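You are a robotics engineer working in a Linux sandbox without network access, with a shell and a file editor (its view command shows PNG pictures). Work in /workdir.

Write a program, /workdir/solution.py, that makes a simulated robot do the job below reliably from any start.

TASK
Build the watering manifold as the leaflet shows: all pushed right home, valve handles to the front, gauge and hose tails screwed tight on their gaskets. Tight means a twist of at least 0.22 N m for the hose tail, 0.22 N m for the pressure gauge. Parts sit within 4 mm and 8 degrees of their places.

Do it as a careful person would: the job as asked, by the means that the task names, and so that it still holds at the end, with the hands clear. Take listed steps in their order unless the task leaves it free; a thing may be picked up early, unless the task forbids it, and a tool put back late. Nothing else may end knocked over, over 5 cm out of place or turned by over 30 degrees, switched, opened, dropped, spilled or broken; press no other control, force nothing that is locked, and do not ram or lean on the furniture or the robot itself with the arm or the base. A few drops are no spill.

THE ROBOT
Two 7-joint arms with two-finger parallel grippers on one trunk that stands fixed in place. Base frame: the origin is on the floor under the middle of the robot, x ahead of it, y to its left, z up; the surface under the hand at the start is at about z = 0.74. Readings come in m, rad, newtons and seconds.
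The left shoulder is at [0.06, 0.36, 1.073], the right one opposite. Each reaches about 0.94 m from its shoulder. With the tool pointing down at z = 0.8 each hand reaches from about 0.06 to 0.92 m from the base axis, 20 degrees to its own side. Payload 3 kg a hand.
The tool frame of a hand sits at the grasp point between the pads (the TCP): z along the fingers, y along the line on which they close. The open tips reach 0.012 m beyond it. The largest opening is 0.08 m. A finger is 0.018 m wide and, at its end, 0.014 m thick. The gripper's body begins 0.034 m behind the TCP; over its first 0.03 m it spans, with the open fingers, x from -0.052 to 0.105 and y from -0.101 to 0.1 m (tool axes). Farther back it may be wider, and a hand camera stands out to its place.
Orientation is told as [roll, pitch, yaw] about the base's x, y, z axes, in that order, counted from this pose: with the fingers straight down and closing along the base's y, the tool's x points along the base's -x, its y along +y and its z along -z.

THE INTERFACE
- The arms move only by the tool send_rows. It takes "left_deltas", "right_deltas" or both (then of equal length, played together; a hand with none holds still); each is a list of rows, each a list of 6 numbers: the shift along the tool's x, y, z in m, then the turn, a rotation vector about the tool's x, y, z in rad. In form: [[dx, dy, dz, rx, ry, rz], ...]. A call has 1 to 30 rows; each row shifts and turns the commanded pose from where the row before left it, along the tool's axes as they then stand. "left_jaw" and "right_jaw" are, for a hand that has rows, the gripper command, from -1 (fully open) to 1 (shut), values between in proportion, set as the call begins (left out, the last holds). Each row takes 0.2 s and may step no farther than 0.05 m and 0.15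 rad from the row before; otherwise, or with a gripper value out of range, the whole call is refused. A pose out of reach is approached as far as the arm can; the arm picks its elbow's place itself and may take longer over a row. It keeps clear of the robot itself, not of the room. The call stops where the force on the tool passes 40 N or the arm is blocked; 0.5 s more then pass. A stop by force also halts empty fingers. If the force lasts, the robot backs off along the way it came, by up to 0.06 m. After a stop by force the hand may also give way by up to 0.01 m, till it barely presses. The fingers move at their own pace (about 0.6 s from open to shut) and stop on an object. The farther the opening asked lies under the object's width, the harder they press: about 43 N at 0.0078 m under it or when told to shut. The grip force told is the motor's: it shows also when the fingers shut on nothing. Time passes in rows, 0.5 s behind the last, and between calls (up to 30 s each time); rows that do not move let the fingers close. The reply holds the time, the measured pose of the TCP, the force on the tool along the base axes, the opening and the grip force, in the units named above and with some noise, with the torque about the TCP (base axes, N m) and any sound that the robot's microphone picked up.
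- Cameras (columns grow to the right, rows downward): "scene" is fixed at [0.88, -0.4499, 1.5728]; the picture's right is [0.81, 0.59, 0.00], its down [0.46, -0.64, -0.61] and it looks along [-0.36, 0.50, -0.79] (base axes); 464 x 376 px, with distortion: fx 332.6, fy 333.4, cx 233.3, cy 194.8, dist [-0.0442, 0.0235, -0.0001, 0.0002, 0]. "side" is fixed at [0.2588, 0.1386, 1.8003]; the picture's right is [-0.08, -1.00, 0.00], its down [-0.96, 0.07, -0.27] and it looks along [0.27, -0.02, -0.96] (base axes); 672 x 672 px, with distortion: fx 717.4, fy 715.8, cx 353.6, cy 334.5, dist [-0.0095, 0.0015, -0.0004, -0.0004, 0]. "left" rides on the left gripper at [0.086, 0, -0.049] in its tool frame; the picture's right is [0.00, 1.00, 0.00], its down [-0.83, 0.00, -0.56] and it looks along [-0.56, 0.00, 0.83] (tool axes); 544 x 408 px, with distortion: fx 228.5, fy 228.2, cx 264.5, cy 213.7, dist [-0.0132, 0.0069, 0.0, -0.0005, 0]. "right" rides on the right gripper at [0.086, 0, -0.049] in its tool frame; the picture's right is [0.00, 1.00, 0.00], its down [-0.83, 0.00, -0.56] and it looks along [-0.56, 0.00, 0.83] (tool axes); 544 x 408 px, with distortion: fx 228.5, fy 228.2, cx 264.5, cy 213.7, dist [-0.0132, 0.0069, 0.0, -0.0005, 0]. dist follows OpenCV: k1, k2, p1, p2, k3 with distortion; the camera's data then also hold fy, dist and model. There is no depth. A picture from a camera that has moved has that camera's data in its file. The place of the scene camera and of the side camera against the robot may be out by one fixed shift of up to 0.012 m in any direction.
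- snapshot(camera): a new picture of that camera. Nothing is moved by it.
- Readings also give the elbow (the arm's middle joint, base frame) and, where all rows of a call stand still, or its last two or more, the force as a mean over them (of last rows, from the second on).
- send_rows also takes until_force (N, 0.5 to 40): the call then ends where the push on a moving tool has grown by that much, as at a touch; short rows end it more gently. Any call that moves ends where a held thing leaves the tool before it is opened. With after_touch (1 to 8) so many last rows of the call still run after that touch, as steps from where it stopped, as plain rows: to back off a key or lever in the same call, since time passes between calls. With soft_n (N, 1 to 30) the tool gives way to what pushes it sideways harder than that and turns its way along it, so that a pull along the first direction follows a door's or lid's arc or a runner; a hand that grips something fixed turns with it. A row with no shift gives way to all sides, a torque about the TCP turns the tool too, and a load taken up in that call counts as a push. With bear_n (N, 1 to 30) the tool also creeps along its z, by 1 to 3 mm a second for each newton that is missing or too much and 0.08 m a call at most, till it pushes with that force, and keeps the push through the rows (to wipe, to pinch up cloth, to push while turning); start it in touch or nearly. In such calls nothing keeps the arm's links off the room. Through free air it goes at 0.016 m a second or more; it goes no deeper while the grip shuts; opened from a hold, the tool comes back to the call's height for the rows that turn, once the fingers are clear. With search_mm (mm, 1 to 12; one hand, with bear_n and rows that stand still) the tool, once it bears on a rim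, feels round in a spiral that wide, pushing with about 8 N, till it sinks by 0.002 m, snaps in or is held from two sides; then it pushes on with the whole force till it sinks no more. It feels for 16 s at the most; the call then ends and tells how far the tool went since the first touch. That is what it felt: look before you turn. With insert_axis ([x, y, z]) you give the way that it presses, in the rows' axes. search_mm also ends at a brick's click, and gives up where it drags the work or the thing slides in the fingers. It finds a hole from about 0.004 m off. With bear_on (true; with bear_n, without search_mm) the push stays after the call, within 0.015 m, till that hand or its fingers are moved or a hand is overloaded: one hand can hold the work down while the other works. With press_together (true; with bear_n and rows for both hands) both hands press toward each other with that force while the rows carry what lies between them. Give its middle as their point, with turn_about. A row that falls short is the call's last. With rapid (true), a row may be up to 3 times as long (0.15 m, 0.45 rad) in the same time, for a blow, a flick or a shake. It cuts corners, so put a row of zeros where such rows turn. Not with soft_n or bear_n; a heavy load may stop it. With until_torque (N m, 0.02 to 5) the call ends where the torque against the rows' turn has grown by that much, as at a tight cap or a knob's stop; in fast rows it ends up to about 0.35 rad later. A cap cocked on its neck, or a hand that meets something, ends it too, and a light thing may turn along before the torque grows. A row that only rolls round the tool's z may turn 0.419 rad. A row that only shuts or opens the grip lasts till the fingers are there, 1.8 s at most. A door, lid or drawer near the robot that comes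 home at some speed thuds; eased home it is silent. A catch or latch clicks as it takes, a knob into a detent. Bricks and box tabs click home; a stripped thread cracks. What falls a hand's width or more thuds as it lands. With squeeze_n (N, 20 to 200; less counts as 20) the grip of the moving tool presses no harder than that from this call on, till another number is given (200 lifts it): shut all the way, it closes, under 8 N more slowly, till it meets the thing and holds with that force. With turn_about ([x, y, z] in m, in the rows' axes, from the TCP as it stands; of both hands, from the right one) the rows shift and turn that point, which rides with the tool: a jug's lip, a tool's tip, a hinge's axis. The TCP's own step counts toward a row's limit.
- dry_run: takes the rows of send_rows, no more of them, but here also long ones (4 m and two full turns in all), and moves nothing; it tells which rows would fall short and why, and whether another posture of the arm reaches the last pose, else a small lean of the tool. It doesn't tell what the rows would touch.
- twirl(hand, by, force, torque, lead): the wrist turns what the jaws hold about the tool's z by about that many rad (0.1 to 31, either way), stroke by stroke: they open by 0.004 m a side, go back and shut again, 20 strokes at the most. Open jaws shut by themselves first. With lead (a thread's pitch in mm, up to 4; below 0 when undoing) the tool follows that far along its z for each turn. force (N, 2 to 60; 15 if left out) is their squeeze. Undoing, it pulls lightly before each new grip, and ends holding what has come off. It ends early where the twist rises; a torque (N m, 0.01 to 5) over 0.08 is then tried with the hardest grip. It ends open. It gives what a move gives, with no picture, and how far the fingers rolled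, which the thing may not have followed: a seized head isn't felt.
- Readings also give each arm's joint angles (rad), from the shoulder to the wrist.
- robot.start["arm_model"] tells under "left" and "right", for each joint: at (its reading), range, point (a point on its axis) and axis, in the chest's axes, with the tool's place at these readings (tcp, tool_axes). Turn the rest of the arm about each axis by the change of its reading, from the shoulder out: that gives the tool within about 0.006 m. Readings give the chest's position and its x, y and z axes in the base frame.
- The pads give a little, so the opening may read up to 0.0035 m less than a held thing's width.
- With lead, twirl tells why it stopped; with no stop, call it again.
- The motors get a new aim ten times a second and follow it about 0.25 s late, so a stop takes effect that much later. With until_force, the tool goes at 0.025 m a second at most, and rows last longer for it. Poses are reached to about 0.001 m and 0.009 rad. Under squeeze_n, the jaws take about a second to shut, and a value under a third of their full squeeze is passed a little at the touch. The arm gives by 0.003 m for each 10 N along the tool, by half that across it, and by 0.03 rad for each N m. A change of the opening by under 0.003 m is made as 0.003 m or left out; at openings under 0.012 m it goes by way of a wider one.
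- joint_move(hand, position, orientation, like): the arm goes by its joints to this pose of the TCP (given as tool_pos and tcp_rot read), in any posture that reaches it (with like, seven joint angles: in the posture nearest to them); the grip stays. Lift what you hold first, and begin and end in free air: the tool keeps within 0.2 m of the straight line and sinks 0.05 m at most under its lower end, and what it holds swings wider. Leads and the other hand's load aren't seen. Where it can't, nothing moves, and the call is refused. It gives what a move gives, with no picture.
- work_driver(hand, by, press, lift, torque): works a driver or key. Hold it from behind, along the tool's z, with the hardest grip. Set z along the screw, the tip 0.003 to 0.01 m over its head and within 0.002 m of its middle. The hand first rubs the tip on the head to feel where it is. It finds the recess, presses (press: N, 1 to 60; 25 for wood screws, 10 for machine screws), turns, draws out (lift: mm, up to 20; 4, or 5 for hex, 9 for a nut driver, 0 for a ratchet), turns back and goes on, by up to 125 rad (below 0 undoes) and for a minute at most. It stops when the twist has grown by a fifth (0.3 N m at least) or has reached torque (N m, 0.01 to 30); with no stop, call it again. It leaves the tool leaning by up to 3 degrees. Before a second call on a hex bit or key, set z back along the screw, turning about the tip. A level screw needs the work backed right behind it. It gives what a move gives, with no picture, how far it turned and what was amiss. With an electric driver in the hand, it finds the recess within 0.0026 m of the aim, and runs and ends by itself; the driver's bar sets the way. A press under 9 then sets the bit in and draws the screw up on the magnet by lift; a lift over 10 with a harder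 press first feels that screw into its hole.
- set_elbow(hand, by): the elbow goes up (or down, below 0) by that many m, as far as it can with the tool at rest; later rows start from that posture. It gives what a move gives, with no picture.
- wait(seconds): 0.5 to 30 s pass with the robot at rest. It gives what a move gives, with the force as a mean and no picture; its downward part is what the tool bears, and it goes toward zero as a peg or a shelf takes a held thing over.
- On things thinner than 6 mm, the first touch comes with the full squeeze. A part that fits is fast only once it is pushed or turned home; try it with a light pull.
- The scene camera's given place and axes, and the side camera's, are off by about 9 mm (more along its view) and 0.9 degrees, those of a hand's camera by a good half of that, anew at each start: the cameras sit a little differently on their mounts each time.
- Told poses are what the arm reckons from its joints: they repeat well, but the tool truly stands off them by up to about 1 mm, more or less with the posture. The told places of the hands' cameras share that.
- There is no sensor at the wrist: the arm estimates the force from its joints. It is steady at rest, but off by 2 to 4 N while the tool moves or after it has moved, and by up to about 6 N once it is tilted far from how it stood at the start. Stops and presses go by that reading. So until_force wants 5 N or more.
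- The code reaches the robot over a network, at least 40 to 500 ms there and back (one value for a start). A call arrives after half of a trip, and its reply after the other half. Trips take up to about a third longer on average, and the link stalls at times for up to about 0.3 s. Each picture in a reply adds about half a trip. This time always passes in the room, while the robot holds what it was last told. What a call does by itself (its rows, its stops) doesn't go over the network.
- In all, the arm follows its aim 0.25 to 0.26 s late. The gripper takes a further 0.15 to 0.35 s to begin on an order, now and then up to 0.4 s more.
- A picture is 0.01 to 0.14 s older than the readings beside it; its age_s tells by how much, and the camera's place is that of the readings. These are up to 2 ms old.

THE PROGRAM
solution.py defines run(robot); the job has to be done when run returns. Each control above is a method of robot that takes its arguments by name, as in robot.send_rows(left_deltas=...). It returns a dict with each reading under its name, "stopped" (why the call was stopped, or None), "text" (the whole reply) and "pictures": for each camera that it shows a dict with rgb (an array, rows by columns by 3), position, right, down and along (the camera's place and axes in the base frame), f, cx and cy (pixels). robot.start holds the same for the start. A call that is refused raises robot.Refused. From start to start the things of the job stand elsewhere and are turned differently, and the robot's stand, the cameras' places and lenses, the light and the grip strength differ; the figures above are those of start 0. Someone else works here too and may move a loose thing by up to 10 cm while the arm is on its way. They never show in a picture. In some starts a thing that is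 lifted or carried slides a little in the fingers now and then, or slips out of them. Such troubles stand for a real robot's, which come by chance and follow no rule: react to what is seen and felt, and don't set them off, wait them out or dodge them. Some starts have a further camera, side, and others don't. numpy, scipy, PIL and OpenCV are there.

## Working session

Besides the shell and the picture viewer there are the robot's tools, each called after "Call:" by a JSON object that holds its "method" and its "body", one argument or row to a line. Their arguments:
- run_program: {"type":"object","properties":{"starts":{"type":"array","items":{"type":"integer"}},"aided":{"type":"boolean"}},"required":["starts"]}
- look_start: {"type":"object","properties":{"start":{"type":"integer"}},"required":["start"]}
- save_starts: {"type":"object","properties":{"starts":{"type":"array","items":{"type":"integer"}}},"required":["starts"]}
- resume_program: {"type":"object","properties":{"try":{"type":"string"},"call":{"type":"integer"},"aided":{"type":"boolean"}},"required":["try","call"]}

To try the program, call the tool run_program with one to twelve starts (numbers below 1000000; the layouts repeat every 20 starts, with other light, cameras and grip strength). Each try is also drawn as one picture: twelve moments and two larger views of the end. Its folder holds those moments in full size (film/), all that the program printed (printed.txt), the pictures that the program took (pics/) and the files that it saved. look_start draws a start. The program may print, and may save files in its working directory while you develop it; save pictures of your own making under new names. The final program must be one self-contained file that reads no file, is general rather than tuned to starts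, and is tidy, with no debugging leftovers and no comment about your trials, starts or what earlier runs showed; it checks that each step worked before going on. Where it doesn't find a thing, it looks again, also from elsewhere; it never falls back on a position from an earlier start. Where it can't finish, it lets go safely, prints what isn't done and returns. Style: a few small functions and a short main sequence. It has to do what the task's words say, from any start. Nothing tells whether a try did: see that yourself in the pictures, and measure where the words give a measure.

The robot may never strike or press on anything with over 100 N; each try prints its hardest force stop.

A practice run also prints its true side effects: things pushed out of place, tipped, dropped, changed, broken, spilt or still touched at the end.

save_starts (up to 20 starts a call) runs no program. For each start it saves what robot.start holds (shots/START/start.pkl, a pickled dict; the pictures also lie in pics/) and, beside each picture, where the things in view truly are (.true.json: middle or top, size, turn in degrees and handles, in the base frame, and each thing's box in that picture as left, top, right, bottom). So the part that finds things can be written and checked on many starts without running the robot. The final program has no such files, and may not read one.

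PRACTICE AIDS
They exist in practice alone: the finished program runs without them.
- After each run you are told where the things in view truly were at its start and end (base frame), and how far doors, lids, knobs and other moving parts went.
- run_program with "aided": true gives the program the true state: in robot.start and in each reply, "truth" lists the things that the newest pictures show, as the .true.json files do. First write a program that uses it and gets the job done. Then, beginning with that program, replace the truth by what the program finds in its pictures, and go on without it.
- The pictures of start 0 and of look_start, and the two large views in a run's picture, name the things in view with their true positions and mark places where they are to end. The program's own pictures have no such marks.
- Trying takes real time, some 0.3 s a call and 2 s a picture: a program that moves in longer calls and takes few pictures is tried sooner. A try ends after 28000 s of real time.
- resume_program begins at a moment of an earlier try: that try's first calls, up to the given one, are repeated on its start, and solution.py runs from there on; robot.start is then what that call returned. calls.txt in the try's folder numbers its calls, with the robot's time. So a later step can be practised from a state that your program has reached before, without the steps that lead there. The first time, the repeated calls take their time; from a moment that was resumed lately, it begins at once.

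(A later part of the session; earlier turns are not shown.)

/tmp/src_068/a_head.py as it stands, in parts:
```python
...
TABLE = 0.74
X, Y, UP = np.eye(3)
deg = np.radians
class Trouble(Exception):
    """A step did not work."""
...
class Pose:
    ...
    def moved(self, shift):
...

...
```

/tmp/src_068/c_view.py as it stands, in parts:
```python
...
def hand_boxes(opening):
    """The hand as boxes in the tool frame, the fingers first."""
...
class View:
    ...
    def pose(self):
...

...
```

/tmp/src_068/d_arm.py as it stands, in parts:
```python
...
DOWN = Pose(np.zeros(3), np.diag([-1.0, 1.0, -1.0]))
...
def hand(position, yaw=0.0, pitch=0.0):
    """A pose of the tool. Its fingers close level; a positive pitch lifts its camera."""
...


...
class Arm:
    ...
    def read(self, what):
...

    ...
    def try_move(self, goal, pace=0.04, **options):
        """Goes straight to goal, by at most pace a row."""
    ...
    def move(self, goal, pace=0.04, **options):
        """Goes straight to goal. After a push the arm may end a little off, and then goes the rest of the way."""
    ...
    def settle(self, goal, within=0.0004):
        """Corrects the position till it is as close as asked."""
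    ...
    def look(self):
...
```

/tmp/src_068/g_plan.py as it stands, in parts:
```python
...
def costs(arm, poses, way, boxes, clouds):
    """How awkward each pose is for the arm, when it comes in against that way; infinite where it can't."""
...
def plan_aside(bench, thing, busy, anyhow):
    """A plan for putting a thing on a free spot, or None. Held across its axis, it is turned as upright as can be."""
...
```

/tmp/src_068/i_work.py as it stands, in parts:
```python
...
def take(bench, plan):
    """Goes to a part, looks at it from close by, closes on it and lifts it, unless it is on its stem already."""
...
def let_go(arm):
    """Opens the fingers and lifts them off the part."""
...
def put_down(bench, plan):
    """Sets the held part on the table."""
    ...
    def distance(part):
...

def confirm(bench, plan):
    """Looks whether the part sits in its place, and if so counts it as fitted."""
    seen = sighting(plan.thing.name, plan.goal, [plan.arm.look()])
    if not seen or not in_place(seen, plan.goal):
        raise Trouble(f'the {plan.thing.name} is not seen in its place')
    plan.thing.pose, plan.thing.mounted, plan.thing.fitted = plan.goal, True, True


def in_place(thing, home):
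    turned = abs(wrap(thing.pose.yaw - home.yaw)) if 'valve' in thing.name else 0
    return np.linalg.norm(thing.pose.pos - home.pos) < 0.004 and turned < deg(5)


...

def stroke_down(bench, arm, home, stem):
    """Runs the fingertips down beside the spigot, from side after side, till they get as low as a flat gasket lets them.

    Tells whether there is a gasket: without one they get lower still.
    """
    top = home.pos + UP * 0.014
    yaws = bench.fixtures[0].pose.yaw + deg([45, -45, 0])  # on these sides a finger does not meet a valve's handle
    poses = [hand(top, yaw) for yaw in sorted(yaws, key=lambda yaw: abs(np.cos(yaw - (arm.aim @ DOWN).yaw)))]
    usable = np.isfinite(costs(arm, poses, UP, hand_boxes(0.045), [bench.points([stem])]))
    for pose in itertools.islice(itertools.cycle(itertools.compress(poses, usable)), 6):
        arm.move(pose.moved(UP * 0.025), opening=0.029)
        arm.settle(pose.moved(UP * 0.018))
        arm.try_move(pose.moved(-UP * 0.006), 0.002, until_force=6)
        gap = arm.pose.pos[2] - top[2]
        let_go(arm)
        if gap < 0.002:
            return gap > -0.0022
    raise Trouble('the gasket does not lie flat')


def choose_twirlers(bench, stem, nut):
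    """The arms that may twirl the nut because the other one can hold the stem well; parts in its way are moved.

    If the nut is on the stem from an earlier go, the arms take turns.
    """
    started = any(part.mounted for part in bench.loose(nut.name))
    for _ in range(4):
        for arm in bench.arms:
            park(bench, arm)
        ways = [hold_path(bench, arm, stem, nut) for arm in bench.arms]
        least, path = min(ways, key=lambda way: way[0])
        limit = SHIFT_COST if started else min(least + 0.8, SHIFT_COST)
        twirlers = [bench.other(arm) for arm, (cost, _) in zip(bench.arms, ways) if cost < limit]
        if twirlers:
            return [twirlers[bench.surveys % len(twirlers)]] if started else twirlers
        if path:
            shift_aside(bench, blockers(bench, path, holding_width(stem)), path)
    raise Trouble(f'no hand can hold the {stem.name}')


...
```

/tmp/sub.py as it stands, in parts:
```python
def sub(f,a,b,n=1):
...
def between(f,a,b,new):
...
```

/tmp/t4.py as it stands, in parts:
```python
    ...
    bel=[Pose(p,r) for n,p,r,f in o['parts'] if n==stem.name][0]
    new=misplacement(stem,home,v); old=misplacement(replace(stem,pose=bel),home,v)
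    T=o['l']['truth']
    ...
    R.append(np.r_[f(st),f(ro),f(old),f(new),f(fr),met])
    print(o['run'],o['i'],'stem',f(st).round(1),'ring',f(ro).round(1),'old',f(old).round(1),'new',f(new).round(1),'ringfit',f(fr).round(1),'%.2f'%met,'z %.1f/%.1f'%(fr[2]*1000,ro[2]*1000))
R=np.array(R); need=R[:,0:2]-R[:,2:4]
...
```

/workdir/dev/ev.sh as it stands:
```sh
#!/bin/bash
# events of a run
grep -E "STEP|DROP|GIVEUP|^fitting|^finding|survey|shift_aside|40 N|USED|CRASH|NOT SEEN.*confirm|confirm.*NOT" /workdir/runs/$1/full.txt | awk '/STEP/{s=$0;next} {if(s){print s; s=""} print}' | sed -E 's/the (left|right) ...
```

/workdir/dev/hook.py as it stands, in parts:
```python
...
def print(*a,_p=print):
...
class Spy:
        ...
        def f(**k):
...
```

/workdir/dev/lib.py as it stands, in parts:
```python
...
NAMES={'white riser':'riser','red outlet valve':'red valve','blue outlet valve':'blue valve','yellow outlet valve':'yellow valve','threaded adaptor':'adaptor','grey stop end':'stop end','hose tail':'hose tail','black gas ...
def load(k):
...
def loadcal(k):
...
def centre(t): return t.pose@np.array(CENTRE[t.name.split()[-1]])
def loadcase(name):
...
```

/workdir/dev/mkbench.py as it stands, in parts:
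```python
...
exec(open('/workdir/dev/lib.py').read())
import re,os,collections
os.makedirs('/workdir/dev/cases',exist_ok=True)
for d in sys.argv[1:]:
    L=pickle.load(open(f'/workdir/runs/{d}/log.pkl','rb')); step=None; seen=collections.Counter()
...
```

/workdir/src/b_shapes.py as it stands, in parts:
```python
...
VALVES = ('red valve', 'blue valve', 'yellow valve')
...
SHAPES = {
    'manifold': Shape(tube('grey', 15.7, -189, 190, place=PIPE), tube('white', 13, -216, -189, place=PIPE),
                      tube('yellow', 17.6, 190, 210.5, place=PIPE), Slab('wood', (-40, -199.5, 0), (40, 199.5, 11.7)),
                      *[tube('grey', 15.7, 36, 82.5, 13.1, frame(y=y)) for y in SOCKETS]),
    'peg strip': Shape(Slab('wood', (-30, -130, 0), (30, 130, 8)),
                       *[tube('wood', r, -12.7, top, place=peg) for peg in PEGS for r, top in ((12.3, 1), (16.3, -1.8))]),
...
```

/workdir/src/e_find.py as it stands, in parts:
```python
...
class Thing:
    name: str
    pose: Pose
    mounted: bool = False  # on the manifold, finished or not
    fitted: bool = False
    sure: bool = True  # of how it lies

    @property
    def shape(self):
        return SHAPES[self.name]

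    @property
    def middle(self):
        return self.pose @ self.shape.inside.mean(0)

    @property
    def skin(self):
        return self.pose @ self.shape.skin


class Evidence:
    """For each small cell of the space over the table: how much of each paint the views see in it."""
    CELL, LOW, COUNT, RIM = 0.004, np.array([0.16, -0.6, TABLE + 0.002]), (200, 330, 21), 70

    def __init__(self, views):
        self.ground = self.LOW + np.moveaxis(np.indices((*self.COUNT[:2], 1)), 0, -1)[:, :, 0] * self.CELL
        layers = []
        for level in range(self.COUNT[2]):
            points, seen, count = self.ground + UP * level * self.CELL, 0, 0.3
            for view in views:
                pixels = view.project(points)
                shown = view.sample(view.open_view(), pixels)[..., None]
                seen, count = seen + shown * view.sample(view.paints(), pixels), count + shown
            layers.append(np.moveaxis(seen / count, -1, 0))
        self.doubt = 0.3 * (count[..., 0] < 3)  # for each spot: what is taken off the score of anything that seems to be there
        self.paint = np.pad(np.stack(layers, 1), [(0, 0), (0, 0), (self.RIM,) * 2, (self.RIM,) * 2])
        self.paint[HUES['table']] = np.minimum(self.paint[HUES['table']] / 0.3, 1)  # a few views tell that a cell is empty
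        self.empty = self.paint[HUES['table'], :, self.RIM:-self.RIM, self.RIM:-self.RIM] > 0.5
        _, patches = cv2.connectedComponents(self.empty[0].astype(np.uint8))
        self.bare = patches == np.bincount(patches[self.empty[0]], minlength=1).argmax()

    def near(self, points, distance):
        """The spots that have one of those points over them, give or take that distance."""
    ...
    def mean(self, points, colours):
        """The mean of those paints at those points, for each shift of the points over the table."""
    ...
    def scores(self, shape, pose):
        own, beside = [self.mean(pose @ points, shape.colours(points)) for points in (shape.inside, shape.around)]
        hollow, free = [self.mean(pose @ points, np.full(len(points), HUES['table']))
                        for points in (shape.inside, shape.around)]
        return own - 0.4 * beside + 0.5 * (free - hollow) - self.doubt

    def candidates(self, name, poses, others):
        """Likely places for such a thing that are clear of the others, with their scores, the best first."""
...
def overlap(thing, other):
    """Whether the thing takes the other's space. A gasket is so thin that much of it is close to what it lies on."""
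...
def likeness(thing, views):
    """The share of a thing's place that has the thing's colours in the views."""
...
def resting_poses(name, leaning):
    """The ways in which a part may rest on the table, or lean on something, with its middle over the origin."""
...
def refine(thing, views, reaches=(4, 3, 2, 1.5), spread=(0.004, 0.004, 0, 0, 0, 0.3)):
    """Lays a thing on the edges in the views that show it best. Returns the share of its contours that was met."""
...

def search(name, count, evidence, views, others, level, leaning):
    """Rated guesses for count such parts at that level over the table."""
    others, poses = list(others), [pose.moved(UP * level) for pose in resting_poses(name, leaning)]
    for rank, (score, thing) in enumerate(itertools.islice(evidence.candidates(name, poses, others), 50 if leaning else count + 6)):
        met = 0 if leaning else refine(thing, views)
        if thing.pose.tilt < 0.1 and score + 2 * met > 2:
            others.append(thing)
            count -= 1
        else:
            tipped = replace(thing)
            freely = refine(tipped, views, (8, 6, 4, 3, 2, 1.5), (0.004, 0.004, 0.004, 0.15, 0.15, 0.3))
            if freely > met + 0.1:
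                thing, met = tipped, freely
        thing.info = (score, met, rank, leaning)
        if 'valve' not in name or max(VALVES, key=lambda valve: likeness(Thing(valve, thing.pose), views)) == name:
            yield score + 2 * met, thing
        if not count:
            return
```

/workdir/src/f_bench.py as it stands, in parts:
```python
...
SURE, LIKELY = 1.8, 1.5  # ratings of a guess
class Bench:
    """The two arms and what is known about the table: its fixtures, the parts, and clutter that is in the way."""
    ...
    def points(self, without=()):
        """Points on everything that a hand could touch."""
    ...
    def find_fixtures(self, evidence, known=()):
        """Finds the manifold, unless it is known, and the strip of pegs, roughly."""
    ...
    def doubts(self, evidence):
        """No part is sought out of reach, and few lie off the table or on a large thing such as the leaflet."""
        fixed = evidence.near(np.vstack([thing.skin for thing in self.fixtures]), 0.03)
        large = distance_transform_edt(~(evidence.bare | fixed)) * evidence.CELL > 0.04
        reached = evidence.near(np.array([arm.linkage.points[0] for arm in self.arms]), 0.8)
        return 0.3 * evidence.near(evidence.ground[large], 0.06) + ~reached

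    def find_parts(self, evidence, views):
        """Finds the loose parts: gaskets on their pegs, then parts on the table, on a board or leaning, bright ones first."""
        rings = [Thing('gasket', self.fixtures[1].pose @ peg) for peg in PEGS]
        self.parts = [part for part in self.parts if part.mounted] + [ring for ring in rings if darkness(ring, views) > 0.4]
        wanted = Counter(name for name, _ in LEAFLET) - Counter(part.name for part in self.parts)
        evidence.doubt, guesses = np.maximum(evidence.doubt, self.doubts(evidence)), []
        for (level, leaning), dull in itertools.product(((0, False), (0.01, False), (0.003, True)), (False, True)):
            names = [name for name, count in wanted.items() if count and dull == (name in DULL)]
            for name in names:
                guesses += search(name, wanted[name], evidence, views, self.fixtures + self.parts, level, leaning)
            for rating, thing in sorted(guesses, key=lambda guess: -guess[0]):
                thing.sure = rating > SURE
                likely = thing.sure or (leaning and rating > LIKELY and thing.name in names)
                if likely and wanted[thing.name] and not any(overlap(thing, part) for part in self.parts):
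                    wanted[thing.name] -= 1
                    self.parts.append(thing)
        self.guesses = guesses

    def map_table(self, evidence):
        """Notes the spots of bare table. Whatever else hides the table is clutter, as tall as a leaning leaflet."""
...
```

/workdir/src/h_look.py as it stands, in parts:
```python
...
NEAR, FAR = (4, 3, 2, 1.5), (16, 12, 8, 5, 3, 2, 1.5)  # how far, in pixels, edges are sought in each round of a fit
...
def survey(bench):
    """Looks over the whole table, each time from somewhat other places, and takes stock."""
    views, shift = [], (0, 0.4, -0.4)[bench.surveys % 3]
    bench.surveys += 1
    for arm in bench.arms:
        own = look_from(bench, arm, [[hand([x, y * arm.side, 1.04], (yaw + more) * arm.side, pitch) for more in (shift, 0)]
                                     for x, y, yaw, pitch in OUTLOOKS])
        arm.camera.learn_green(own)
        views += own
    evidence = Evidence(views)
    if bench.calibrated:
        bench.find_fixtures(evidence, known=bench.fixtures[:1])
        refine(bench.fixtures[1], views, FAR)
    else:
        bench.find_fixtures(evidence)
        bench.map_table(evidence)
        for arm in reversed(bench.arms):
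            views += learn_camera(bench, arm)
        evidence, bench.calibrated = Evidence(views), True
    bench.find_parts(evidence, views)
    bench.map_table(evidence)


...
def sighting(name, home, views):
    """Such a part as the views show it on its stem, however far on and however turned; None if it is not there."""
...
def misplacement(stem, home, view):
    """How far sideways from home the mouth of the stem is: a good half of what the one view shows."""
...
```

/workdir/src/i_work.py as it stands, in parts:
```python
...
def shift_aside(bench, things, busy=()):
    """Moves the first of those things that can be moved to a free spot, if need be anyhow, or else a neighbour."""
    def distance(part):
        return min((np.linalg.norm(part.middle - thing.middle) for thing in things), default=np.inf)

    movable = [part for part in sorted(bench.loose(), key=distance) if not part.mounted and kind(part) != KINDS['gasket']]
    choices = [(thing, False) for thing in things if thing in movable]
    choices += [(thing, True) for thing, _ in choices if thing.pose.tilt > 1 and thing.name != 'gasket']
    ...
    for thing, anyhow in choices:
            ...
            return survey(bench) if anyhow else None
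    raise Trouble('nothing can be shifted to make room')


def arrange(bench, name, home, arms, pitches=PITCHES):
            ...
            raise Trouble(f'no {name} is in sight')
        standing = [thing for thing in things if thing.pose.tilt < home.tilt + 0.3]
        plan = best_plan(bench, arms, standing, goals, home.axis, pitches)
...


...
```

```bash
cd /workdir; python - <<'P'
exec(open('/tmp/sub.py').read())
sub('src/e_find.py',"    sure: bool = True  # of how it lies\n","    vague: bool = False  # it is not sure how it lies\n")
sub('src/e_find.py',"        return own - 0.4 * beside + 0.5 * (free - hollow) - self.doubt","        solid = shape is not SHAPES['gasket']\n        return own - 0.4 * beside + 0.5 * solid * (free - hollow) - self.doubt")
sub('src/f_bench.py','''                thing.sure = rating > SURE
                likely = thing.sure or (leaning and rating > LIKELY and thing.name in names)
                if likely and wanted[thing.name] and not any(overlap(thing, part) for part in self.parts):
''','''                enough = LIKELY if leaning and thing.name in names else SURE
                if rating > enough and wanted[thing.name] and not any(overlap(thing, part) for part in self.parts):
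                    thing.vague = rating < SURE and thing.pose.tilt > 0.1 and thing.name != 'gasket'
''')
sub('src/h_look.py',"(0, 0.4, -0.4)[bench.surveys % 3]","0.45 * np.sin(2.4 * bench.surveys)")
sub('src/i_work.py',"if thing.pose.tilt < home.tilt + 0.3]","if thing.pose.tilt < home.tilt + 0.3 and not thing.vague]")
between('src/i_work.py',"    choices = [(thing, False) for thing in things","    raise Trouble('nothing can be","""    choices = [(thing, thing.vague) for thing in things if thing in movable]
    choices += [(thing, not anyhow) for thing, anyhow in choices if thing.pose.tilt > 1 and thing.name != 'gasket']
    choices += [(part, part.vague) for part in movable if part not in things and distance(part) < 0.12]
    for thing, anyhow in choices:
        plan = plan_aside(bench, thing, busy, anyhow)
        if plan:
            take(bench, plan)
            put_down(bench, plan)
            return survey(bench) if anyhow or thing.vague else None
""")
P
cat > /tmp/t10.py <<'P'
exec(open('/workdir/dev/lib.py').read())
names=['068_start37_v044','068_start39_v074','068_start38_v078','058_start23_v028']; rows=[]
for name in names[int(sys.argv[1])::2]:
    b,V,T=loadcase(name); t0=time.time(); E=Evidence(V); b.find_fixtures(E,known=b.fixtures[:1]); refine(b.fixtures[1],V,FAR); b.find_parts(E,V); b.map_table(E)
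    u=[u for u in T if u['tilt']>20 and u['name']!='hose tail'][0]; t=min(b.parts,key=lambda p:np.linalg.norm(p.middle-u['centre'])); print(name,t.name,t.info,t.vague,centre(t),np.degrees(t.pose.tilt))
    pickle.dump(([(p.name,p.pose.pos,p.pose.rot,p.mounted,p.fitted,p.vague) for p in b.parts],b.clutter,b.spots),open(f'/tmp/b_{name}.pkl','wb'))
    for anyhow in (True,False):
        t0=time.time(); p=plan_aside(b,t,(),anyhow)
        if p: g=t.pose@p.grip; print('   anyhow',anyhow,p.arm.name,'cost %.1f'%p.cost,g.pos,'pitch %d yaw %d'%(180-np.degrees(g.tilt),np.degrees((g@DOWN).yaw)),'%.0fs'%(time.time()-t0))
        else: print('   anyhow',anyhow,'none','%.0fs'%(time.time()-t0))
P
export OMP_NUM_THREADS=1 OPENBLAS_NUM_THREADS=1; python /tmp/t10.py 0 > /tmp/o0 2>&1 & python /tmp/t10.py 1 > /tmp/o1 2>&1; wait; cat /tmp/o0 /tmp/o1
```

```text
068_start37_v044 red valve (np.float64(0.4325947773197424), np.float32(0.67341655), 0, True) True [0.7455 0.1644 0.767 ] 90.26328599502732
   anyhow True left cost 2.3 [0.7492 0.1577 0.7702] pitch 15 yaw -14 2s
   anyhow False none 2s
068_start38_v078 gasket (np.float64(0.28360645814830554), np.float32(0.7845393), 2, False) False [ 0.5167 -0.5322  0.7574] 89.99999999999999
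   anyhow True right cost 0.0 [ 0.5099 -0.5272  0.77  ] pitch 0 yaw -15 0s
   anyhow False right cost 1.6 [ 0.5272 -0.5359  0.7651] pitch 54 yaw -19 1s
068_start39_v074 red valve (np.float64(0.31187435743543834), np.float32(0.6601887), 18, True) True [0.7089 0.3234 0.7732] 135.2953592166703
   anyhow True left cost 2.7 [0.7041 0.3198 0.7673] pitch 41 yaw -165 2s
   anyhow False left cost 3.7 [0.6799 0.3378 0.756 ] pitch 15 yaw -8 1s
058_start23_v028 stop end (np.float64(0.5695423491049133), np.float32(0.5889968), 6, True) True [ 0.6634 -0.1773  0.7578] 146.8528826216093
   anyhow True right cost 0.3 [ 0.6641 -0.1758  0.7623] pitch 0 yaw 89 1s
   anyhow False right cost 2.3 [ 0.6619 -0.1815  0.757 ] pitch 26 yaw 69 1s
```

```bash
cd /workdir; python - <<'P'
import re
s=open('/tmp/t4.py').read()
s=s.replace("new=misplacement(stem,home,v); old=misplacement(replace(stem,pose=bel),home,v)","new=misplacement(stem,home,v)/0.6; old=misplacement(replace(stem,pose=bel),home,v)/0.6")
s=s[:s.index("    print(o['run'],o['i']")]+'''    txt=open(f"/workdir/runs/{o['run']}/full.txt").read(); j=txt.index(' v%d misplacement'%o['i']); seg=re.split('STEP|fitting',txt[j:])[0]
    zs=[round(float(z)-(919 if 'valve' in stem.name else 893)) for z in re.findall(r'send_rows \\w+ \\[ *[-\\d.]+ +[-\\d.]+ +([\\d.]+) *\\]',seg)]
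    e=f(old)-(f(st)-f(ro)); e2=0.6*f(new)-(f(st)-f(ro))
    if abs(e).max()<6: out.append((e[0],e[1],e2[0],e2[1],zs))
for r in sorted(out,key=lambda r:r[0]): print('%.1f,%.1f %s'%(r[0],r[1],r[4] if r[4] and r[4][0]>1 else ''),end=' | ')
print(); print(np.sort([r[2] for r in out]).round(1))
'''
open('/tmp/t11.py','w').write('import re\nout=[]\n'+s)
P
python /tmp/t11.py
```

```text
-3.8,1.0 [14, 2, -4] | -3.1,-0.3 [11, 0] | -1.8,0.0 [13, 0] | -1.7,0.6  | -1.6,0.1 [10, 0] | -1.6,-0.9  | -1.3,-0.8  | -1.0,0.6 [10, 0] | -0.9,-1.2  | -0.9,-0.1  | -0.9,1.5  | -0.8,-0.1  | -0.7,0.1  | -0.6,-1.1  | -0.6,0.2 [10, 0] | -0.5,-0.2  | -0.5,-1.2  | -0.3,-0.3  | -0.3,0.3  | -0.3,-0.3  | -0.2,0.0  | -0.2,-0.5  | -0.1,1.5  | -0.1,1.0  | -0.1,-0.6  | -0.1,0.1  | -0.0,-0.1  | 0.0,-0.5  | 0.0,0.3  | 0.0,0.0 [8, -1] | 0.1,-1.1  | 0.2,1.6  | 0.2,0.0  | 0.2,0.2  | 0.3,-0.8  | 0.3,-1.9 [13, 12, 0] | 0.3,0.3  | 0.3,-0.7  | 0.3,-0.6  | 0.9,0.5  | 1.0,-0.2  | 1.0,0.6 [13, 10, 0] | 1.1,-0.3  | 1.1,1.7  | 1.1,-0.0  | 1.2,-0.6  | 1.2,0.8 [13, 0] | 1.3,-0.0 [2] | 1.4,0.2  | 1.5,0.7 [13, 0] | 1.6,-1.8 [9, 0] | 1.7,0.7 [13, 0] | 1.8,-0.2 [11, 0] | 1.9,0.7  | 1.9,0.3  | 1.9,-0.4  | 2.0,-0.3  | 2.0,0.4  | 2.4,-0.4 [3, 14, 12, 13, 0] | 2.5,0.1 [14, 0] | 2.7,-0.3  | 2.7,0.5 [12, 0] | 2.9,-0.1 [2, 14, 13, 0] | 3.0,-0.6  | 
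[-1.7 -1.6 -1.1 -1.  -1.  -0.9 -0.8 -0.6 -0.6 -0.5 -0.5 -0.5 -0.4 -0.4 -0.3 -0.2 -0.2 -0.1 -0.1 -0.   0.   0.   0.   0.1  0.1  0.1  0.1  0.2  0.2  0.3  0.3  0.3  0.3  0.4  0.4  0.5  0.5  0.6  0.6  0.6  0.7  0.7  0.7
  0.7  0.9  0.9  0.9  1.1  1.1  1.1  1.1  1.1  1.3  1.3  1.3  1.4  1.4  1.4  1.5  1.5  1.5  1.7  1.7  2.1]
```

```bash
cd /workdir; python - <<'P'
exec(open('/tmp/sub.py').read())
between('src/i_work.py','def confirm(','def in_place','''def confirm(plan, home):
    """Looks whether the part sits in its place, and if so counts it as fitted."""
    seen = sighting(plan.thing.name, plan.goal, [plan.arm.look()])
    if not seen or not in_place(seen, plan.goal):
        raise Trouble(f'the {plan.thing.name} is not seen in its place')
    plan.thing.pose, plan.thing.mounted, plan.thing.fitted = home, True, True


''')
sub('src/i_work.py','confirm(bench, plan)','confirm(plan, home)',2)
between('src/i_work.py','def stroke_down(','def choose_twirlers','''def stroke_down(bench, arm, home, stem):
    """Runs the fingertips down beside the spigot till, crosswise, they get as low as a flat gasket lets them.

    Tells whether there is a gasket: without one they get lower still.
    """
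    top = home.pos + UP * 0.014
    yaws = bench.fixtures[0].pose.yaw + deg([45, -45])  # on these sides a finger does not meet a valve's handle
    yaws = [*sorted(yaws, key=lambda yaw: abs(np.cos(yaw - (arm.aim @ DOWN).yaw))), yaws.mean()]
    poses = [hand(top, yaw) for yaw in yaws]
    poses = list(itertools.compress(poses, np.isfinite(costs(arm, poses, UP, hand_boxes(0.045), [bench.points([stem])]))))
    flat = set()
    for pose in poses * 4:
        arm.move(pose.moved(UP * 0.025), opening=0.029)
        arm.settle(pose.moved(UP * 0.018))
        arm.try_move(pose.moved(-UP * 0.006), 0.002, until_force=6)
        gap = arm.pose.pos[2] - top[2]
        let_go(arm)
        flat = flat | {pose} if gap < 0.002 else set()
        if gap < -0.0022 or flat >= set(poses[:2]):
            return gap >= -0.0022
    raise Trouble('the gasket does not lie flat')


''')
sub('src/e_find.py','''    for rank, (score, thing) in enumerate(itertools.islice(evidence.candidates(name, poses, others), 50 if leaning else count + 6)):''','''    for score, thing in itertools.islice(evidence.candidates(name, poses, others), 50 if leaning else count + 6):''')
sub('src/e_find.py','''        thing.info = (score, met, rank, leaning)
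''','')
sub('src/f_bench.py','''        self.guesses = guesses
''','')
P
export OMP_NUM_THREADS=1 OPENBLAS_NUM_THREADS=1; (dev/par.sh dev/t_plan.py; dev/cases.sh) > /tmp/bench.txt 2>&1; cat /tmp/bench.txt
```

```text
Still running in the background as job /tmp/bash_jobs.1000/a1d89d8059bd (pid 30230).
```

```bash
cut -c1-200 /tmp/bench.txt
```

```text
0 16 3783 2788 ['red outlet valve'] [np.float32(0.69), np.float32(0.71), np.float32(0.71), np.float32(0.74)] 66
1 17 2099 2457 [] [np.float32(0.76), np.float32(0.74), np.float32(0.73), np.float32(0.73)] 16
2 17 4316 2816 [] [np.float32(0.74), np.float32(0.74), np.float32(0.72), np.float32(0.72)] 15
3 17 3336 2694 [] [np.float32(0.72), np.float32(0.71), np.float32(0.72), np.float32(0.72)] 22
4 17 3600 3062 [] [np.float32(0.75), np.float32(0.74), np.float32(0.72), np.float32(0.72)] 30
5 17 5045 3179 [] [np.float32(0.74), np.float32(0.73), np.float32(0.71), np.float32(0.72)] 14
6 17 4304 2611 [] [np.float32(0.72), np.float32(0.74), np.float32(0.71), np.float32(0.72)] 16
7 17 4479 3017 [] [np.float32(0.71), np.float32(0.7), np.float32(0.7), np.float32(0.72)] 34
8 17 5014 2925 [] [np.float32(0.75), np.float32(0.73), np.float32(0.72), np.float32(0.72)] 32
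9 17 3046 2627 [] [np.float32(0.73), np.float32(0.73), np.float32(0.72), np.float32(0.73)] 41
10 17 4548 2638 [] [np.float32(0.72), np.float32(0.71), np.float32(0.71), np.float32(0.7)] 50
11 17 3630 2655 [] [np.float32(0.72), np.float32(0.71), np.float32(0.69), np.float32(0.71)] 20
12 15 3287 2359 ['red outlet valve', 'blue outlet valve'] [np.float32(0.73), np.float32(0.73), np.float32(0.71), np.float32(0.7)] 104
13 17 4847 2983 [] [np.float32(0.72), np.float32(0.7), np.float32(0.71), np.float32(0.71)] 17
14 17 5660 2746 [] [np.float32(0.72), np.float32(0.71), np.float32(0.71), np.float32(0.73)] 35
15 17 4927 3444 [] [np.float32(0.7), np.float32(0.7), np.float32(0.7), np.float32(0.7)] 15
16 17 3448 2669 [] [np.float32(0.73), np.float32(0.73), np.float32(0.71), np.float32(0.71)] 11
17 17 4688 3229 [] [np.float32(0.74), np.float32(0.72), np.float32(0.73), np.float32(0.73)] 19
18 17 5258 2747 [] [np.float32(0.7), np.float32(0.67), np.float32(0.64), np.float32(0.62)] 24
19 17 4654 3132 [] [np.float32(0.72), np.float32(0.72), np.float32(0.71), np.float32(0.71)] 40
start11_v225 28s FALSE gasket [0.499, 0.072, 0.759] t156
start11_v237 26s FALSE gasket [0.501, 0.211, 0.771] t55
start11_v397 37s FALSE gauge [0.778, 0.232, 0.768] t92
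start11_v412 23s FALSE gauge [0.36, 0.136, 0.763] t74
start23_v041 22s off stop end 7mm t105/150
start34_v040 10s FALSE gauge [0.604, -0.325, 0.762] t179
start38_v107 21s MISS gasket [0.517, -0.532, 0.758] t90
start39_v086 50s MISS red valve [0.71, 0.322, 0.773] t136
start4_v148 13s FALSE gasket [0.525, 0.228, 0.765] t59
start4_v162 17s FALSE gasket [0.525, 0.228, 0.765] t59
start8_v139 39s MISS hose tail [0.266, 0.136, 0.761] t0
```

```bash
cd /workdir; cat > /tmp/t12.py <<'P'
exec(open('/workdir/dev/lib.py').read())
from types import SimpleNamespace as NS
k=int(sys.argv[1])
V,cams,T,M,S=loadcal(k); V=[v for v in V if v.tag in('survey','cal')]
B=Bench(NS(start=pickle.load(open(f'/workdir/shots/{k}/start.pkl','rb')))); B.fixtures=[M,S]; E=Evidence(V); d0=E.doubt; d1=B.doubts(E); E.doubt=np.maximum(d0,d1)
for x in T:
    if 'valve' in x['name']:
        n=NAMES[x['name']]; cell=tuple(np.round((np.array(x['centre'])-E.LOW)/E.CELL).astype(int)[:2]); print(k,n,x['centre'],d0[cell],d1[cell],[(round(r,2),centre(t).round(2).tolist()) for r,t in search(n,1,E,V,B.fixtures,0,False)][:3])
P
export OMP_NUM_THREADS=1 OPENBLAS_NUM_THREADS=1; python /tmp/t12.py 0 > /tmp/o0 2>&1 & python /tmp/t12.py 12 > /tmp/o1 2>&1; wait; cat /tmp/o0 /tmp/o1 | sed 's/np.float..//g'
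```

```text
0 red valve [0.756, 0.37, 0.778] 0.3 0.0 []
0 blue valve [0.533, 0.436, 0.778] 0.0 0.0 [((2.34), [0.53, 0.44, 0.78])]
0 yellow valve [0.404, 0.283, 0.778] 0.0 0.0 [((2.21), [0.4, 0.28, 0.78])]
12 red valve [0.813, 0.254, 0.778] 0.3 0.0 []
12 blue valve [0.708, 0.247, 0.778] 0.3 0.0 []
12 yellow valve [0.532, 0.213, 0.778] 0.0 0.0 [((2.46), [0.53, 0.21, 0.78])]
```

```bash
cd /workdir; python - <<'P'
exec(open('/tmp/sub.py').read())
sub('src/e_find.py','''        self.doubt = 0.3 * (count[..., 0] < 3)  # for each spot: what is taken off the score of anything that seems to be there
''','')
sub('src/e_find.py','''    def __init__(self, views):
''','''    def __init__(self, views):
        self.doubt = 0.0  # for each spot: what is taken off the score of anything that seems to be there
''')
sub('src/f_bench.py',"np.maximum(evidence.doubt, self.doubts(evidence))","self.doubts(evidence)")
sub('src/e_find.py',"np.array([0.16, -0.6, TABLE + 0.002]), (200, 330, 21)","np.array([0.16, -0.68, TABLE + 0.002]), (200, 365, 21)")
between('src/e_find.py','def search(',None,'''def search(name, count, evidence, views, others, level, leaning):
    """Rated guesses for count such parts at that level over the table."""
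    others, poses = list(others), [pose.moved(UP * level) for pose in resting_poses(name, leaning)]
    for score, thing in itertools.islice(evidence.candidates(name, poses, others), 50 if leaning else count + 6):
        met = 0 if leaning else refine(thing, views)
        plain = thing.pose.tilt < 0.1 and score + 2 * met > 2
        if plain:
            others.append(thing)
        else:
            tipped = replace(thing)
            freely = refine(tipped, views, (8, 6, 4, 3, 2, 1.5), (0.004, 0.004, 0.004, 0.15, 0.15, 0.3))
            if freely > met + 0.1:
                thing, met = tipped, freely
        if name not in VALVES or name == max(VALVES, key=lambda valve: likeness(Thing(valve, thing.pose), views)):
            yield score + 2 * met, thing
            count -= plain
        if not count:
            return
''')
P
cat > /tmp/t13.py <<'P'
exec(open('/workdir/dev/lib.py').read())
ims=[]
for name in ['068_start38_v078','068_start37_v044','067_start34_v025','058_start23_v028','043_start8_v139','043_start1_v033']:
    b,V,T=loadcase(name); E=Evidence(V); D=b.doubts(E); im=np.stack([np.minimum(D/0.3,1)*255,E.bare*160,(D>=1)*255],-1).astype(np.uint8)[::-1,::-1]; ims.append(np.ascontiguousarray(im))
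cv2.imwrite('v/a.png',cv2.resize(np.vstack([np.hstack(ims[:3]),np.hstack(ims[3:])]),None,fx=1.3,fy=1.3)[...,::-1])
P
python /tmp/t13.py
```

```text
(no output)
```

View /workdir/v/a.png

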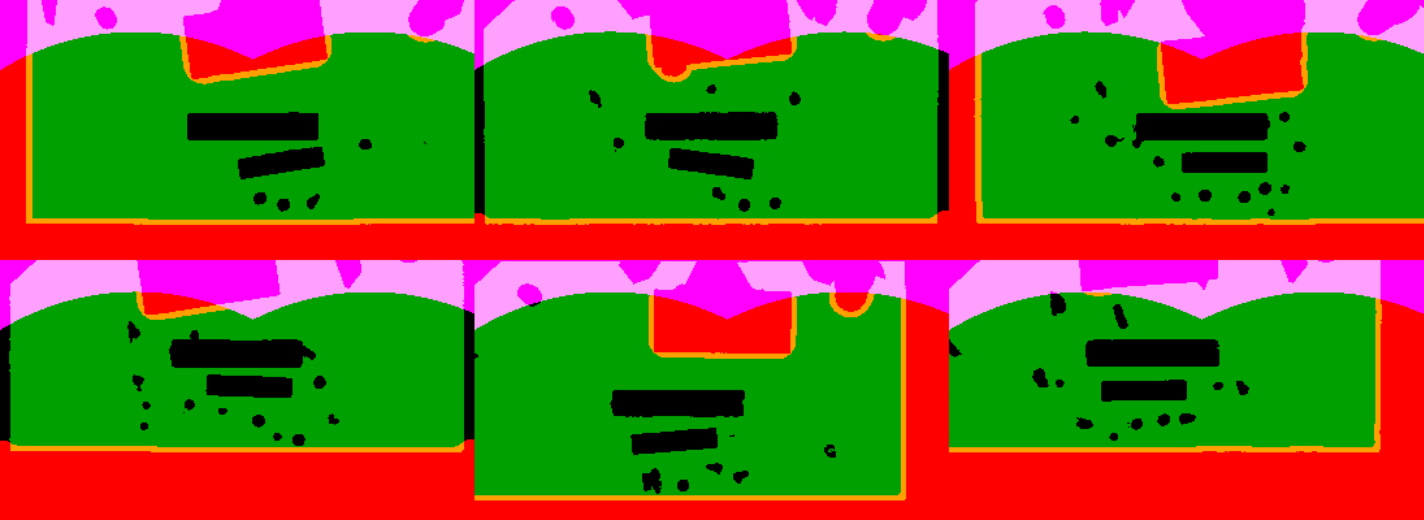

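```bash
cd /workdir; python - <<'P'
exec(open('/tmp/sub.py').read())
sub('src/f_bench.py','''        reached = evidence.near(''','''        large[:, [0, -1]] = ~evidence.bare[:, [0, -1]]
        reached = evidence.near(''')
P
export OMP_NUM_THREADS=1 OPENBLAS_NUM_THREADS=1; python dev/t_plan.py 0 12 8 > /tmp/o0 2>&1 & python dev/t_plan.py 4 9 10 > /tmp/o1 2>&1; wait; cat /tmp/o0 /tmp/o1 | sed -E 's/\[np.float.*\]//'; dev/cases.sh start38 start8_v139 start11_v225 start11_v397 start39_v074 start37_v044 | cut -c1-200; dev/build.sh dev/hook.py
```

```text
0 17 4005 2991 []  19
12 17 3405 2562 []  69
8 17 5014 3196 []  10
4 17 3874 3270 []  37
9 17 3242 2845 []  11
10 17 4821 2918 []  18
start11_v225 23s FALSE gasket [0.499, 0.072, 0.759] t156
start11_v397 35s FALSE gauge [0.778, 0.232, 0.768] t92
```

Call:
{"method": "run_program", "body": {
  "starts": [37,38,39,23],
  "aided": true
}}

```text
start 37: the program ran to its end; ended at 2222 s after 1123 calls; force stops 0; side effects: mf tail on the floor; picture: runs/069_start37/film.png
truly, at the start (base frame, m): white riser middle [0.494, 0.445, 0.775], turned 91.0 degrees; red outlet valve middle [0.668, 0.258, 0.778], turned -65.0 degrees; black gasket middle [0.467, 0.146, 0.761], turned -98.0 degrees; white riser middle [0.375, 0.341, 0.775], turned -74.0 degrees; blue outlet valve middle [0.647, 0.398, 0.778], turned -63.0 degrees; black gasket middle [0.458, 0.082, 0.761], turned -98.0 degrees; white riser middle [0.629, -0.041, 0.775], turned 46.0 degrees; yellow outlet valve middle [0.51, 0.335, 0.778], turned -105.0 degrees; black gasket middle [0.449, 0.017, 0.761], turned -98.0 degrees; white riser middle [0.588, 0.284, 0.775], turned 45.0 degrees; threaded adaptor middle [0.682, 0.048,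 0.765], turned -154.0 degrees; black gasket middle [0.44, -0.047, 0.761], turned -98.0 degrees; grey stop end middle [0.441, -0.143, 0.754], turned -39.0 degrees; hose tail middle [0.358, 0.023, 0.754], turned -126.0 degrees; hose tail middle [0.325, -0.053, 0.761], turned -112.0 degrees; hose tail middle [0.331, -0.147, 0.761], turned -76.0 degrees
truly, at the end (base frame, m): white riser middle [0.568, 0.097, 0.83], turned 45.0 degrees; red outlet valve middle [0.557, 0.192, 0.879], turned -90.0 degrees; black gasket middle [0.568, 0.003, 0.905], turned -135.0 degrees; white riser middle [0.568, 0.003, 0.83], turned -105.0 degrees; blue outlet valve middle [0.557, 0.097, 0.879], turned -90.0 degrees; black gasket middle [0.568, 0.097, 0.905], turned -105.0 degrees; white riser middle [0.568, 0.192, 0.83], turned 59.0 degrees; yellow outlet valve middle [0.557, 0.003, 0.879], turned -90.0 degrees; black gasket middle [0.568, 0.193, 0.905], turned -107.0 degrees; white riser middle [0.568, -0.092, 0.83], turned -30.0 degrees; threaded adaptor middle [0.568, -0.092, 0.866], turned 176.0 degrees; black gasket middle [0.568, -0.092, 0.879], turned -120.0 degrees; grey stop end middle [0.568, -0.158, 0.776], turned 180.0 degrees; hose tail middle [0.568, 0.097, 0.928], turned 117.0 degrees; hose tail middle [0.521, -0.146, 0.021], turned 110.0 degrees; hose tail middle [0.568, 0.192, 0.928], turned -104.0 degrees
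not done: fitting the hose tail, and what comes after it
2222 #1123 END real 2697

start 38: the program ran to its end; ended at 2219 s after 878 calls; force stops 0; side effects: none; picture: runs/069_start38/film.png
truly, at the start (base frame, m): white riser middle [0.515, 0.404, 0.775], turned -1.0 degrees; red outlet valve middle [0.712, 0.291, 0.778], turned -96.0 degrees; black gasket middle [0.443, 0.009, 0.761], turned -81.0 degrees; white riser middle [0.29, 0.065, 0.775], turned 15.0 degrees; blue outlet valve middle [0.524, 0.349, 0.778], turned -97.0 degrees; black gasket middle [0.453, -0.056, 0.761], turned -81.0 degrees; white riser middle [0.599, 0.269, 0.775], turned 63.0 degrees; yellow outlet valve middle [0.368, 0.236, 0.778], turned -56.0 degrees; black gasket middle [0.463, -0.12, 0.761], turned -81.0 degrees; white riser middle [0.657, 0.11, 0.775], turned -162.0 degrees; threaded adaptor middle [0.627, -0.412, 0.765], turned -126.0 degrees; black gasket middle [0.473, -0.184, 0.761], turned -81.0 degrees; grey stop end middle [0.424, -0.274, 0.754], turned 7.0 degrees; hose tail middle [0.348, -0.024, 0.761], turned -78.0 degrees; hose tail middle [0.328, -0.096, 0.761], turned -119.0 degrees; hose tail middle [0.344, -0.187, 0.754], turned -42.0 degrees
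truly, at the end (base frame, m): white riser middle [0.568, -0.143, 0.83], turned 0.0 degrees; red outlet valve middle [0.557, 0.142, 0.879], turned -90.0 degrees; black gasket middle [0.568, 0.047, 0.905], turned -106.0 degrees; white riser middle [0.568, 0.047, 0.83], turned 0.0 degrees; blue outlet valve middle [0.557, 0.047, 0.879], turned -90.0 degrees; black gasket middle [0.567, -0.047, 0.905], turned -105.0 degrees; white riser middle [0.568, -0.048, 0.83], turned 45.0 degrees; yellow outlet valve middle [0.557, -0.047, 0.879], turned -91.0 degrees; black gasket middle [0.567, -0.143, 0.879], turned -105.0 degrees; white riser middle [0.568, 0.142, 0.83], turned -150.0 degrees; threaded adaptor middle [0.567, -0.143, 0.866], turned -105.0 degrees; black gasket middle [0.567, 0.142, 0.905], turned -74.0 degrees; grey stop end middle [0.568, -0.208, 0.776], turned 0.0 degrees; hose tail middle [0.568, 0.142, 0.928], turned -107.0 degrees; hose tail middle [0.568, 0.047, 0.928], turned -149.0 degrees; hose tail middle [0.568, -0.047, 0.928], turned -65.0 degrees
2218 #878 END real 3322

start 39: the program ran to its end; ended at 2279 s after 1081 calls; force stops 0; side effects: mf tail on the floor; picture: runs/069_start39/film.png
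truly, at the start (base frame, m): white riser middle [0.622, 0.284, 0.775], turned -42.0 degrees; red outlet valve middle [0.549, 0.453, 0.778], turned -111.0 degrees; black gasket middle [0.401, 0.292, 0.761], turned -84.0 degrees; white riser middle [0.273, 0.298, 0.775], turned -52.0 degrees; blue outlet valve middle [0.293, 0.401, 0.778], turned -141.0 degrees; black gasket middle [0.407, 0.227, 0.761], turned -84.0 degrees; white riser middle [0.453, 0.563, 0.775], turned -143.0 degrees; yellow outlet valve middle [0.437, 0.39, 0.778], turned -84.0 degrees; black gasket middle [0.413, 0.162, 0.761], turned -84.0 degrees; white riser middle [0.58, 0.141, 0.775], turned 144.0 degrees; threaded adaptor middle [0.569, -0.069, 0.765], turned -75.0 degrees; black gasket middle [0.42, 0.097, 0.761], turned -84.0 degrees; grey stop end middle [0.651, -0.043, 0.754], turned -53.0 degrees; hose tail middle [0.291, 0.105, 0.761], turned -117.0 degrees; hose tail middle [0.283, 0.025, 0.754], turned -73.0 degrees; hose tail middle [0.437, 0.01, 0.761], turned -107.0 degrees
truly, at the end (base frame, m): white riser middle [0.518, 0.008, 0.83], turned -60.0 degrees; red outlet valve middle [0.507, 0.292, 0.879], turned -91.0 degrees; black gasket middle [0.517, 0.198, 0.905], turned -75.0 degrees; white riser middle [0.518, 0.102, 0.83], turned -65.0 degrees; blue outlet valve middle [0.507, 0.198, 0.879], turned -90.0 degrees; black gasket middle [0.518, 0.007, 0.879], turned -60.0 degrees; white riser middle [0.518, 0.292, 0.83], turned 178.0 degrees; yellow outlet valve middle [0.507, 0.103, 0.879], turned -90.0 degrees; black gasket middle [0.519, 0.102, 0.905], turned -105.0 degrees; white riser middle [0.518, 0.198, 0.83], turned 165.0 degrees; threaded adaptor middle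 [0.518, 0.008, 0.866], turned -60.0 degrees; black gasket middle [0.518, 0.292, 0.905], turned -148.0 degrees; grey stop end middle [0.518, -0.059, 0.776], turned 180.0 degrees; hose tail middle [0.518, 0.198, 0.928], turned -115.0 degrees; hose tail middle [0.375, -0.228, 0.021], turned 134.0 degrees; hose tail middle [0.518, 0.292, 0.928], turned -165.0 degrees
not done: fitting the hose tail, and what comes after it
2279 #1081 END real 2844

start 23: the program ran to its end; ended at 1886 s after 792 calls; force stops 0; side effects: none; picture: runs/069_start23/film.png
truly, at the start (base frame, m): white riser middle [0.511, 0.327, 0.775], turned -163.0 degrees; red outlet valve middle [0.724, 0.366, 0.778], turned -102.0 degrees; black gasket middle [0.572, 0.108, 0.761], turned -92.0 degrees; white riser middle [0.727, 0.18, 0.775], turned -164.0 degrees; blue outlet valve middle [0.577, 0.348, 0.778], turned -79.0 degrees; black gasket middle [0.57, 0.043, 0.761], turned -92.0 degrees; white riser middle [0.447, 0.334, 0.775], turned 157.0 degrees; yellow outlet valve middle [0.506, 0.2, 0.778], turned -125.0 degrees; black gasket middle [0.567, -0.022, 0.761], turned -92.0 degrees; white riser middle [0.414, -0.075, 0.775], turned 27.0 degrees; threaded adaptor middle [0.496, 0.093, 0.765], turned -175.0 degrees; black gasket middle [0.565, -0.087, 0.761], turned -92.0 degrees; grey stop end middle [0.773, -0.159, 0.754], turned 96.0 degrees; hose tail middle [0.464, -0.018, 0.761], turned -103.0 degrees; hose tail middle [0.58, -0.205, 0.761], turned -61.0 degrees; hose tail middle [0.405, -0.141, 0.761], turned -86.0 degrees
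truly, at the end (base frame, m): white riser middle [0.668, 0.097, 0.83], turned 150.0 degrees; red outlet valve middle [0.658, 0.192, 0.879], turned -90.0 degrees; black gasket middle [0.668, -0.093, 0.879], turned -140.0 degrees; white riser middle [0.668, -0.093, 0.83], turned -167.0 degrees; blue outlet valve middle [0.657, 0.097, 0.879], turned -90.0 degrees; black gasket middle [0.669, 0.192, 0.905], turned -141.0 degrees; white riser middle [0.668, 0.002, 0.83], turned 120.0 degrees; yellow outlet valve middle [0.657, 0.002, 0.879], turned -91.0 degrees; black gasket middle [0.668, 0.002, 0.905], turned -104.0 degrees; white riser middle [0.668, 0.192, 0.83], turned 75.0 degrees; threaded adaptor middle [0.668, -0.093, 0.866], turned -167.0 degrees; black gasket middle [0.667, 0.097, 0.905], turned -61.0 degrees; grey stop end middle [0.668, -0.158, 0.776], turned 180.0 degrees; hose tail middle [0.668, 0.192, 0.928], turned -102.0 degrees; hose tail middle [0.668, 0.097, 0.928], turned -28.0 degrees; hose tail middle [0.668, 0.002, 0.928], turned -81.0 degrees
1886 #792 END real 2840
```

```bash
cd /workdir; for d in 069_start37 069_start39; do echo == $d; dev/ev.sh $d 200 | awk '/no hose tail/{n++} n<2' | head -40; done
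```

```text
== 069_start37
 72 #43 survey 17 [] v10
 161 #85 STEP 2 riser
fitting the riser: the part has slipped out of the left hand
 224 #126 survey 17 [] v32
 778 #509 STEP 13 hose tail
fitting the hose tail: the part has slipped out of the right hand
 847 #553 survey 16 [] v86
 908 #579 v98 held hose tail [-0.1 -0.1 0. 0.1] 0.22 [ 0.1 0.1 2.4 -1.9] 0.64 USED true-nominal(tool) [ 1.1 -1.1 2. ] t0 F23.8
1053 #599 STEP 14 hose tail
1065 #602 shift_aside hose tail left tilt 112>25 cost 1.9 tilts 54 31  [370.9 39.7 762.5] -> [ 393. -169.8 748.1]
fitting the hose tail: the part has slipped out of the left hand
1134 #645 survey 16 [] v104
1153 #647 shift_aside hose tail left tilt 112>25 cost 1.8 tilts 55 31  [ 399.4 -119. 762.5] -> [ 435.4 -246.8 748.1]
fitting the hose tail: the hose tail is not seen where it should be
1251 #701 survey 16 [] v119
1460 #747 STEP 15 hose tail
fitting the hose tail: no hose tail is in sight
1521 #781 survey 16 [] v135
== 069_start39
 76 #43 survey 17 [] v10
 76 #43 STEP 0 stop end
 76 #43 shift_aside adaptor left tilt 0>0 cost 0.3 tilts 0 0  [568.8 -68. 740. ] -> [308. -95.9 741. ]
fitting the stop end: the stop end is not seen in its place
 218 #115 survey 17 ['stop end [518.2 -63. 775.3] t95 true [0.518, -0.062, 0.776] y-179 t90'] v28
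1045 #559 STEP 14 hose tail
fitting the hose tail: the hose tail is not where it was
1114 #599 survey 17 [] v92
1333 #640 STEP 15 hose tail
1345 #643 shift_aside hose tail left tilt 112>25 cost 1.9 tilts 54 31  [277. 44.5 762.5] -> [304.7 -87. 748.1]
fitting the hose tail: the part has slipped out of the right hand
1499 #728 survey 16 [] v112
fitting the hose tail: no hose tail is in sight
1577 #762 survey 16 [] v124
```

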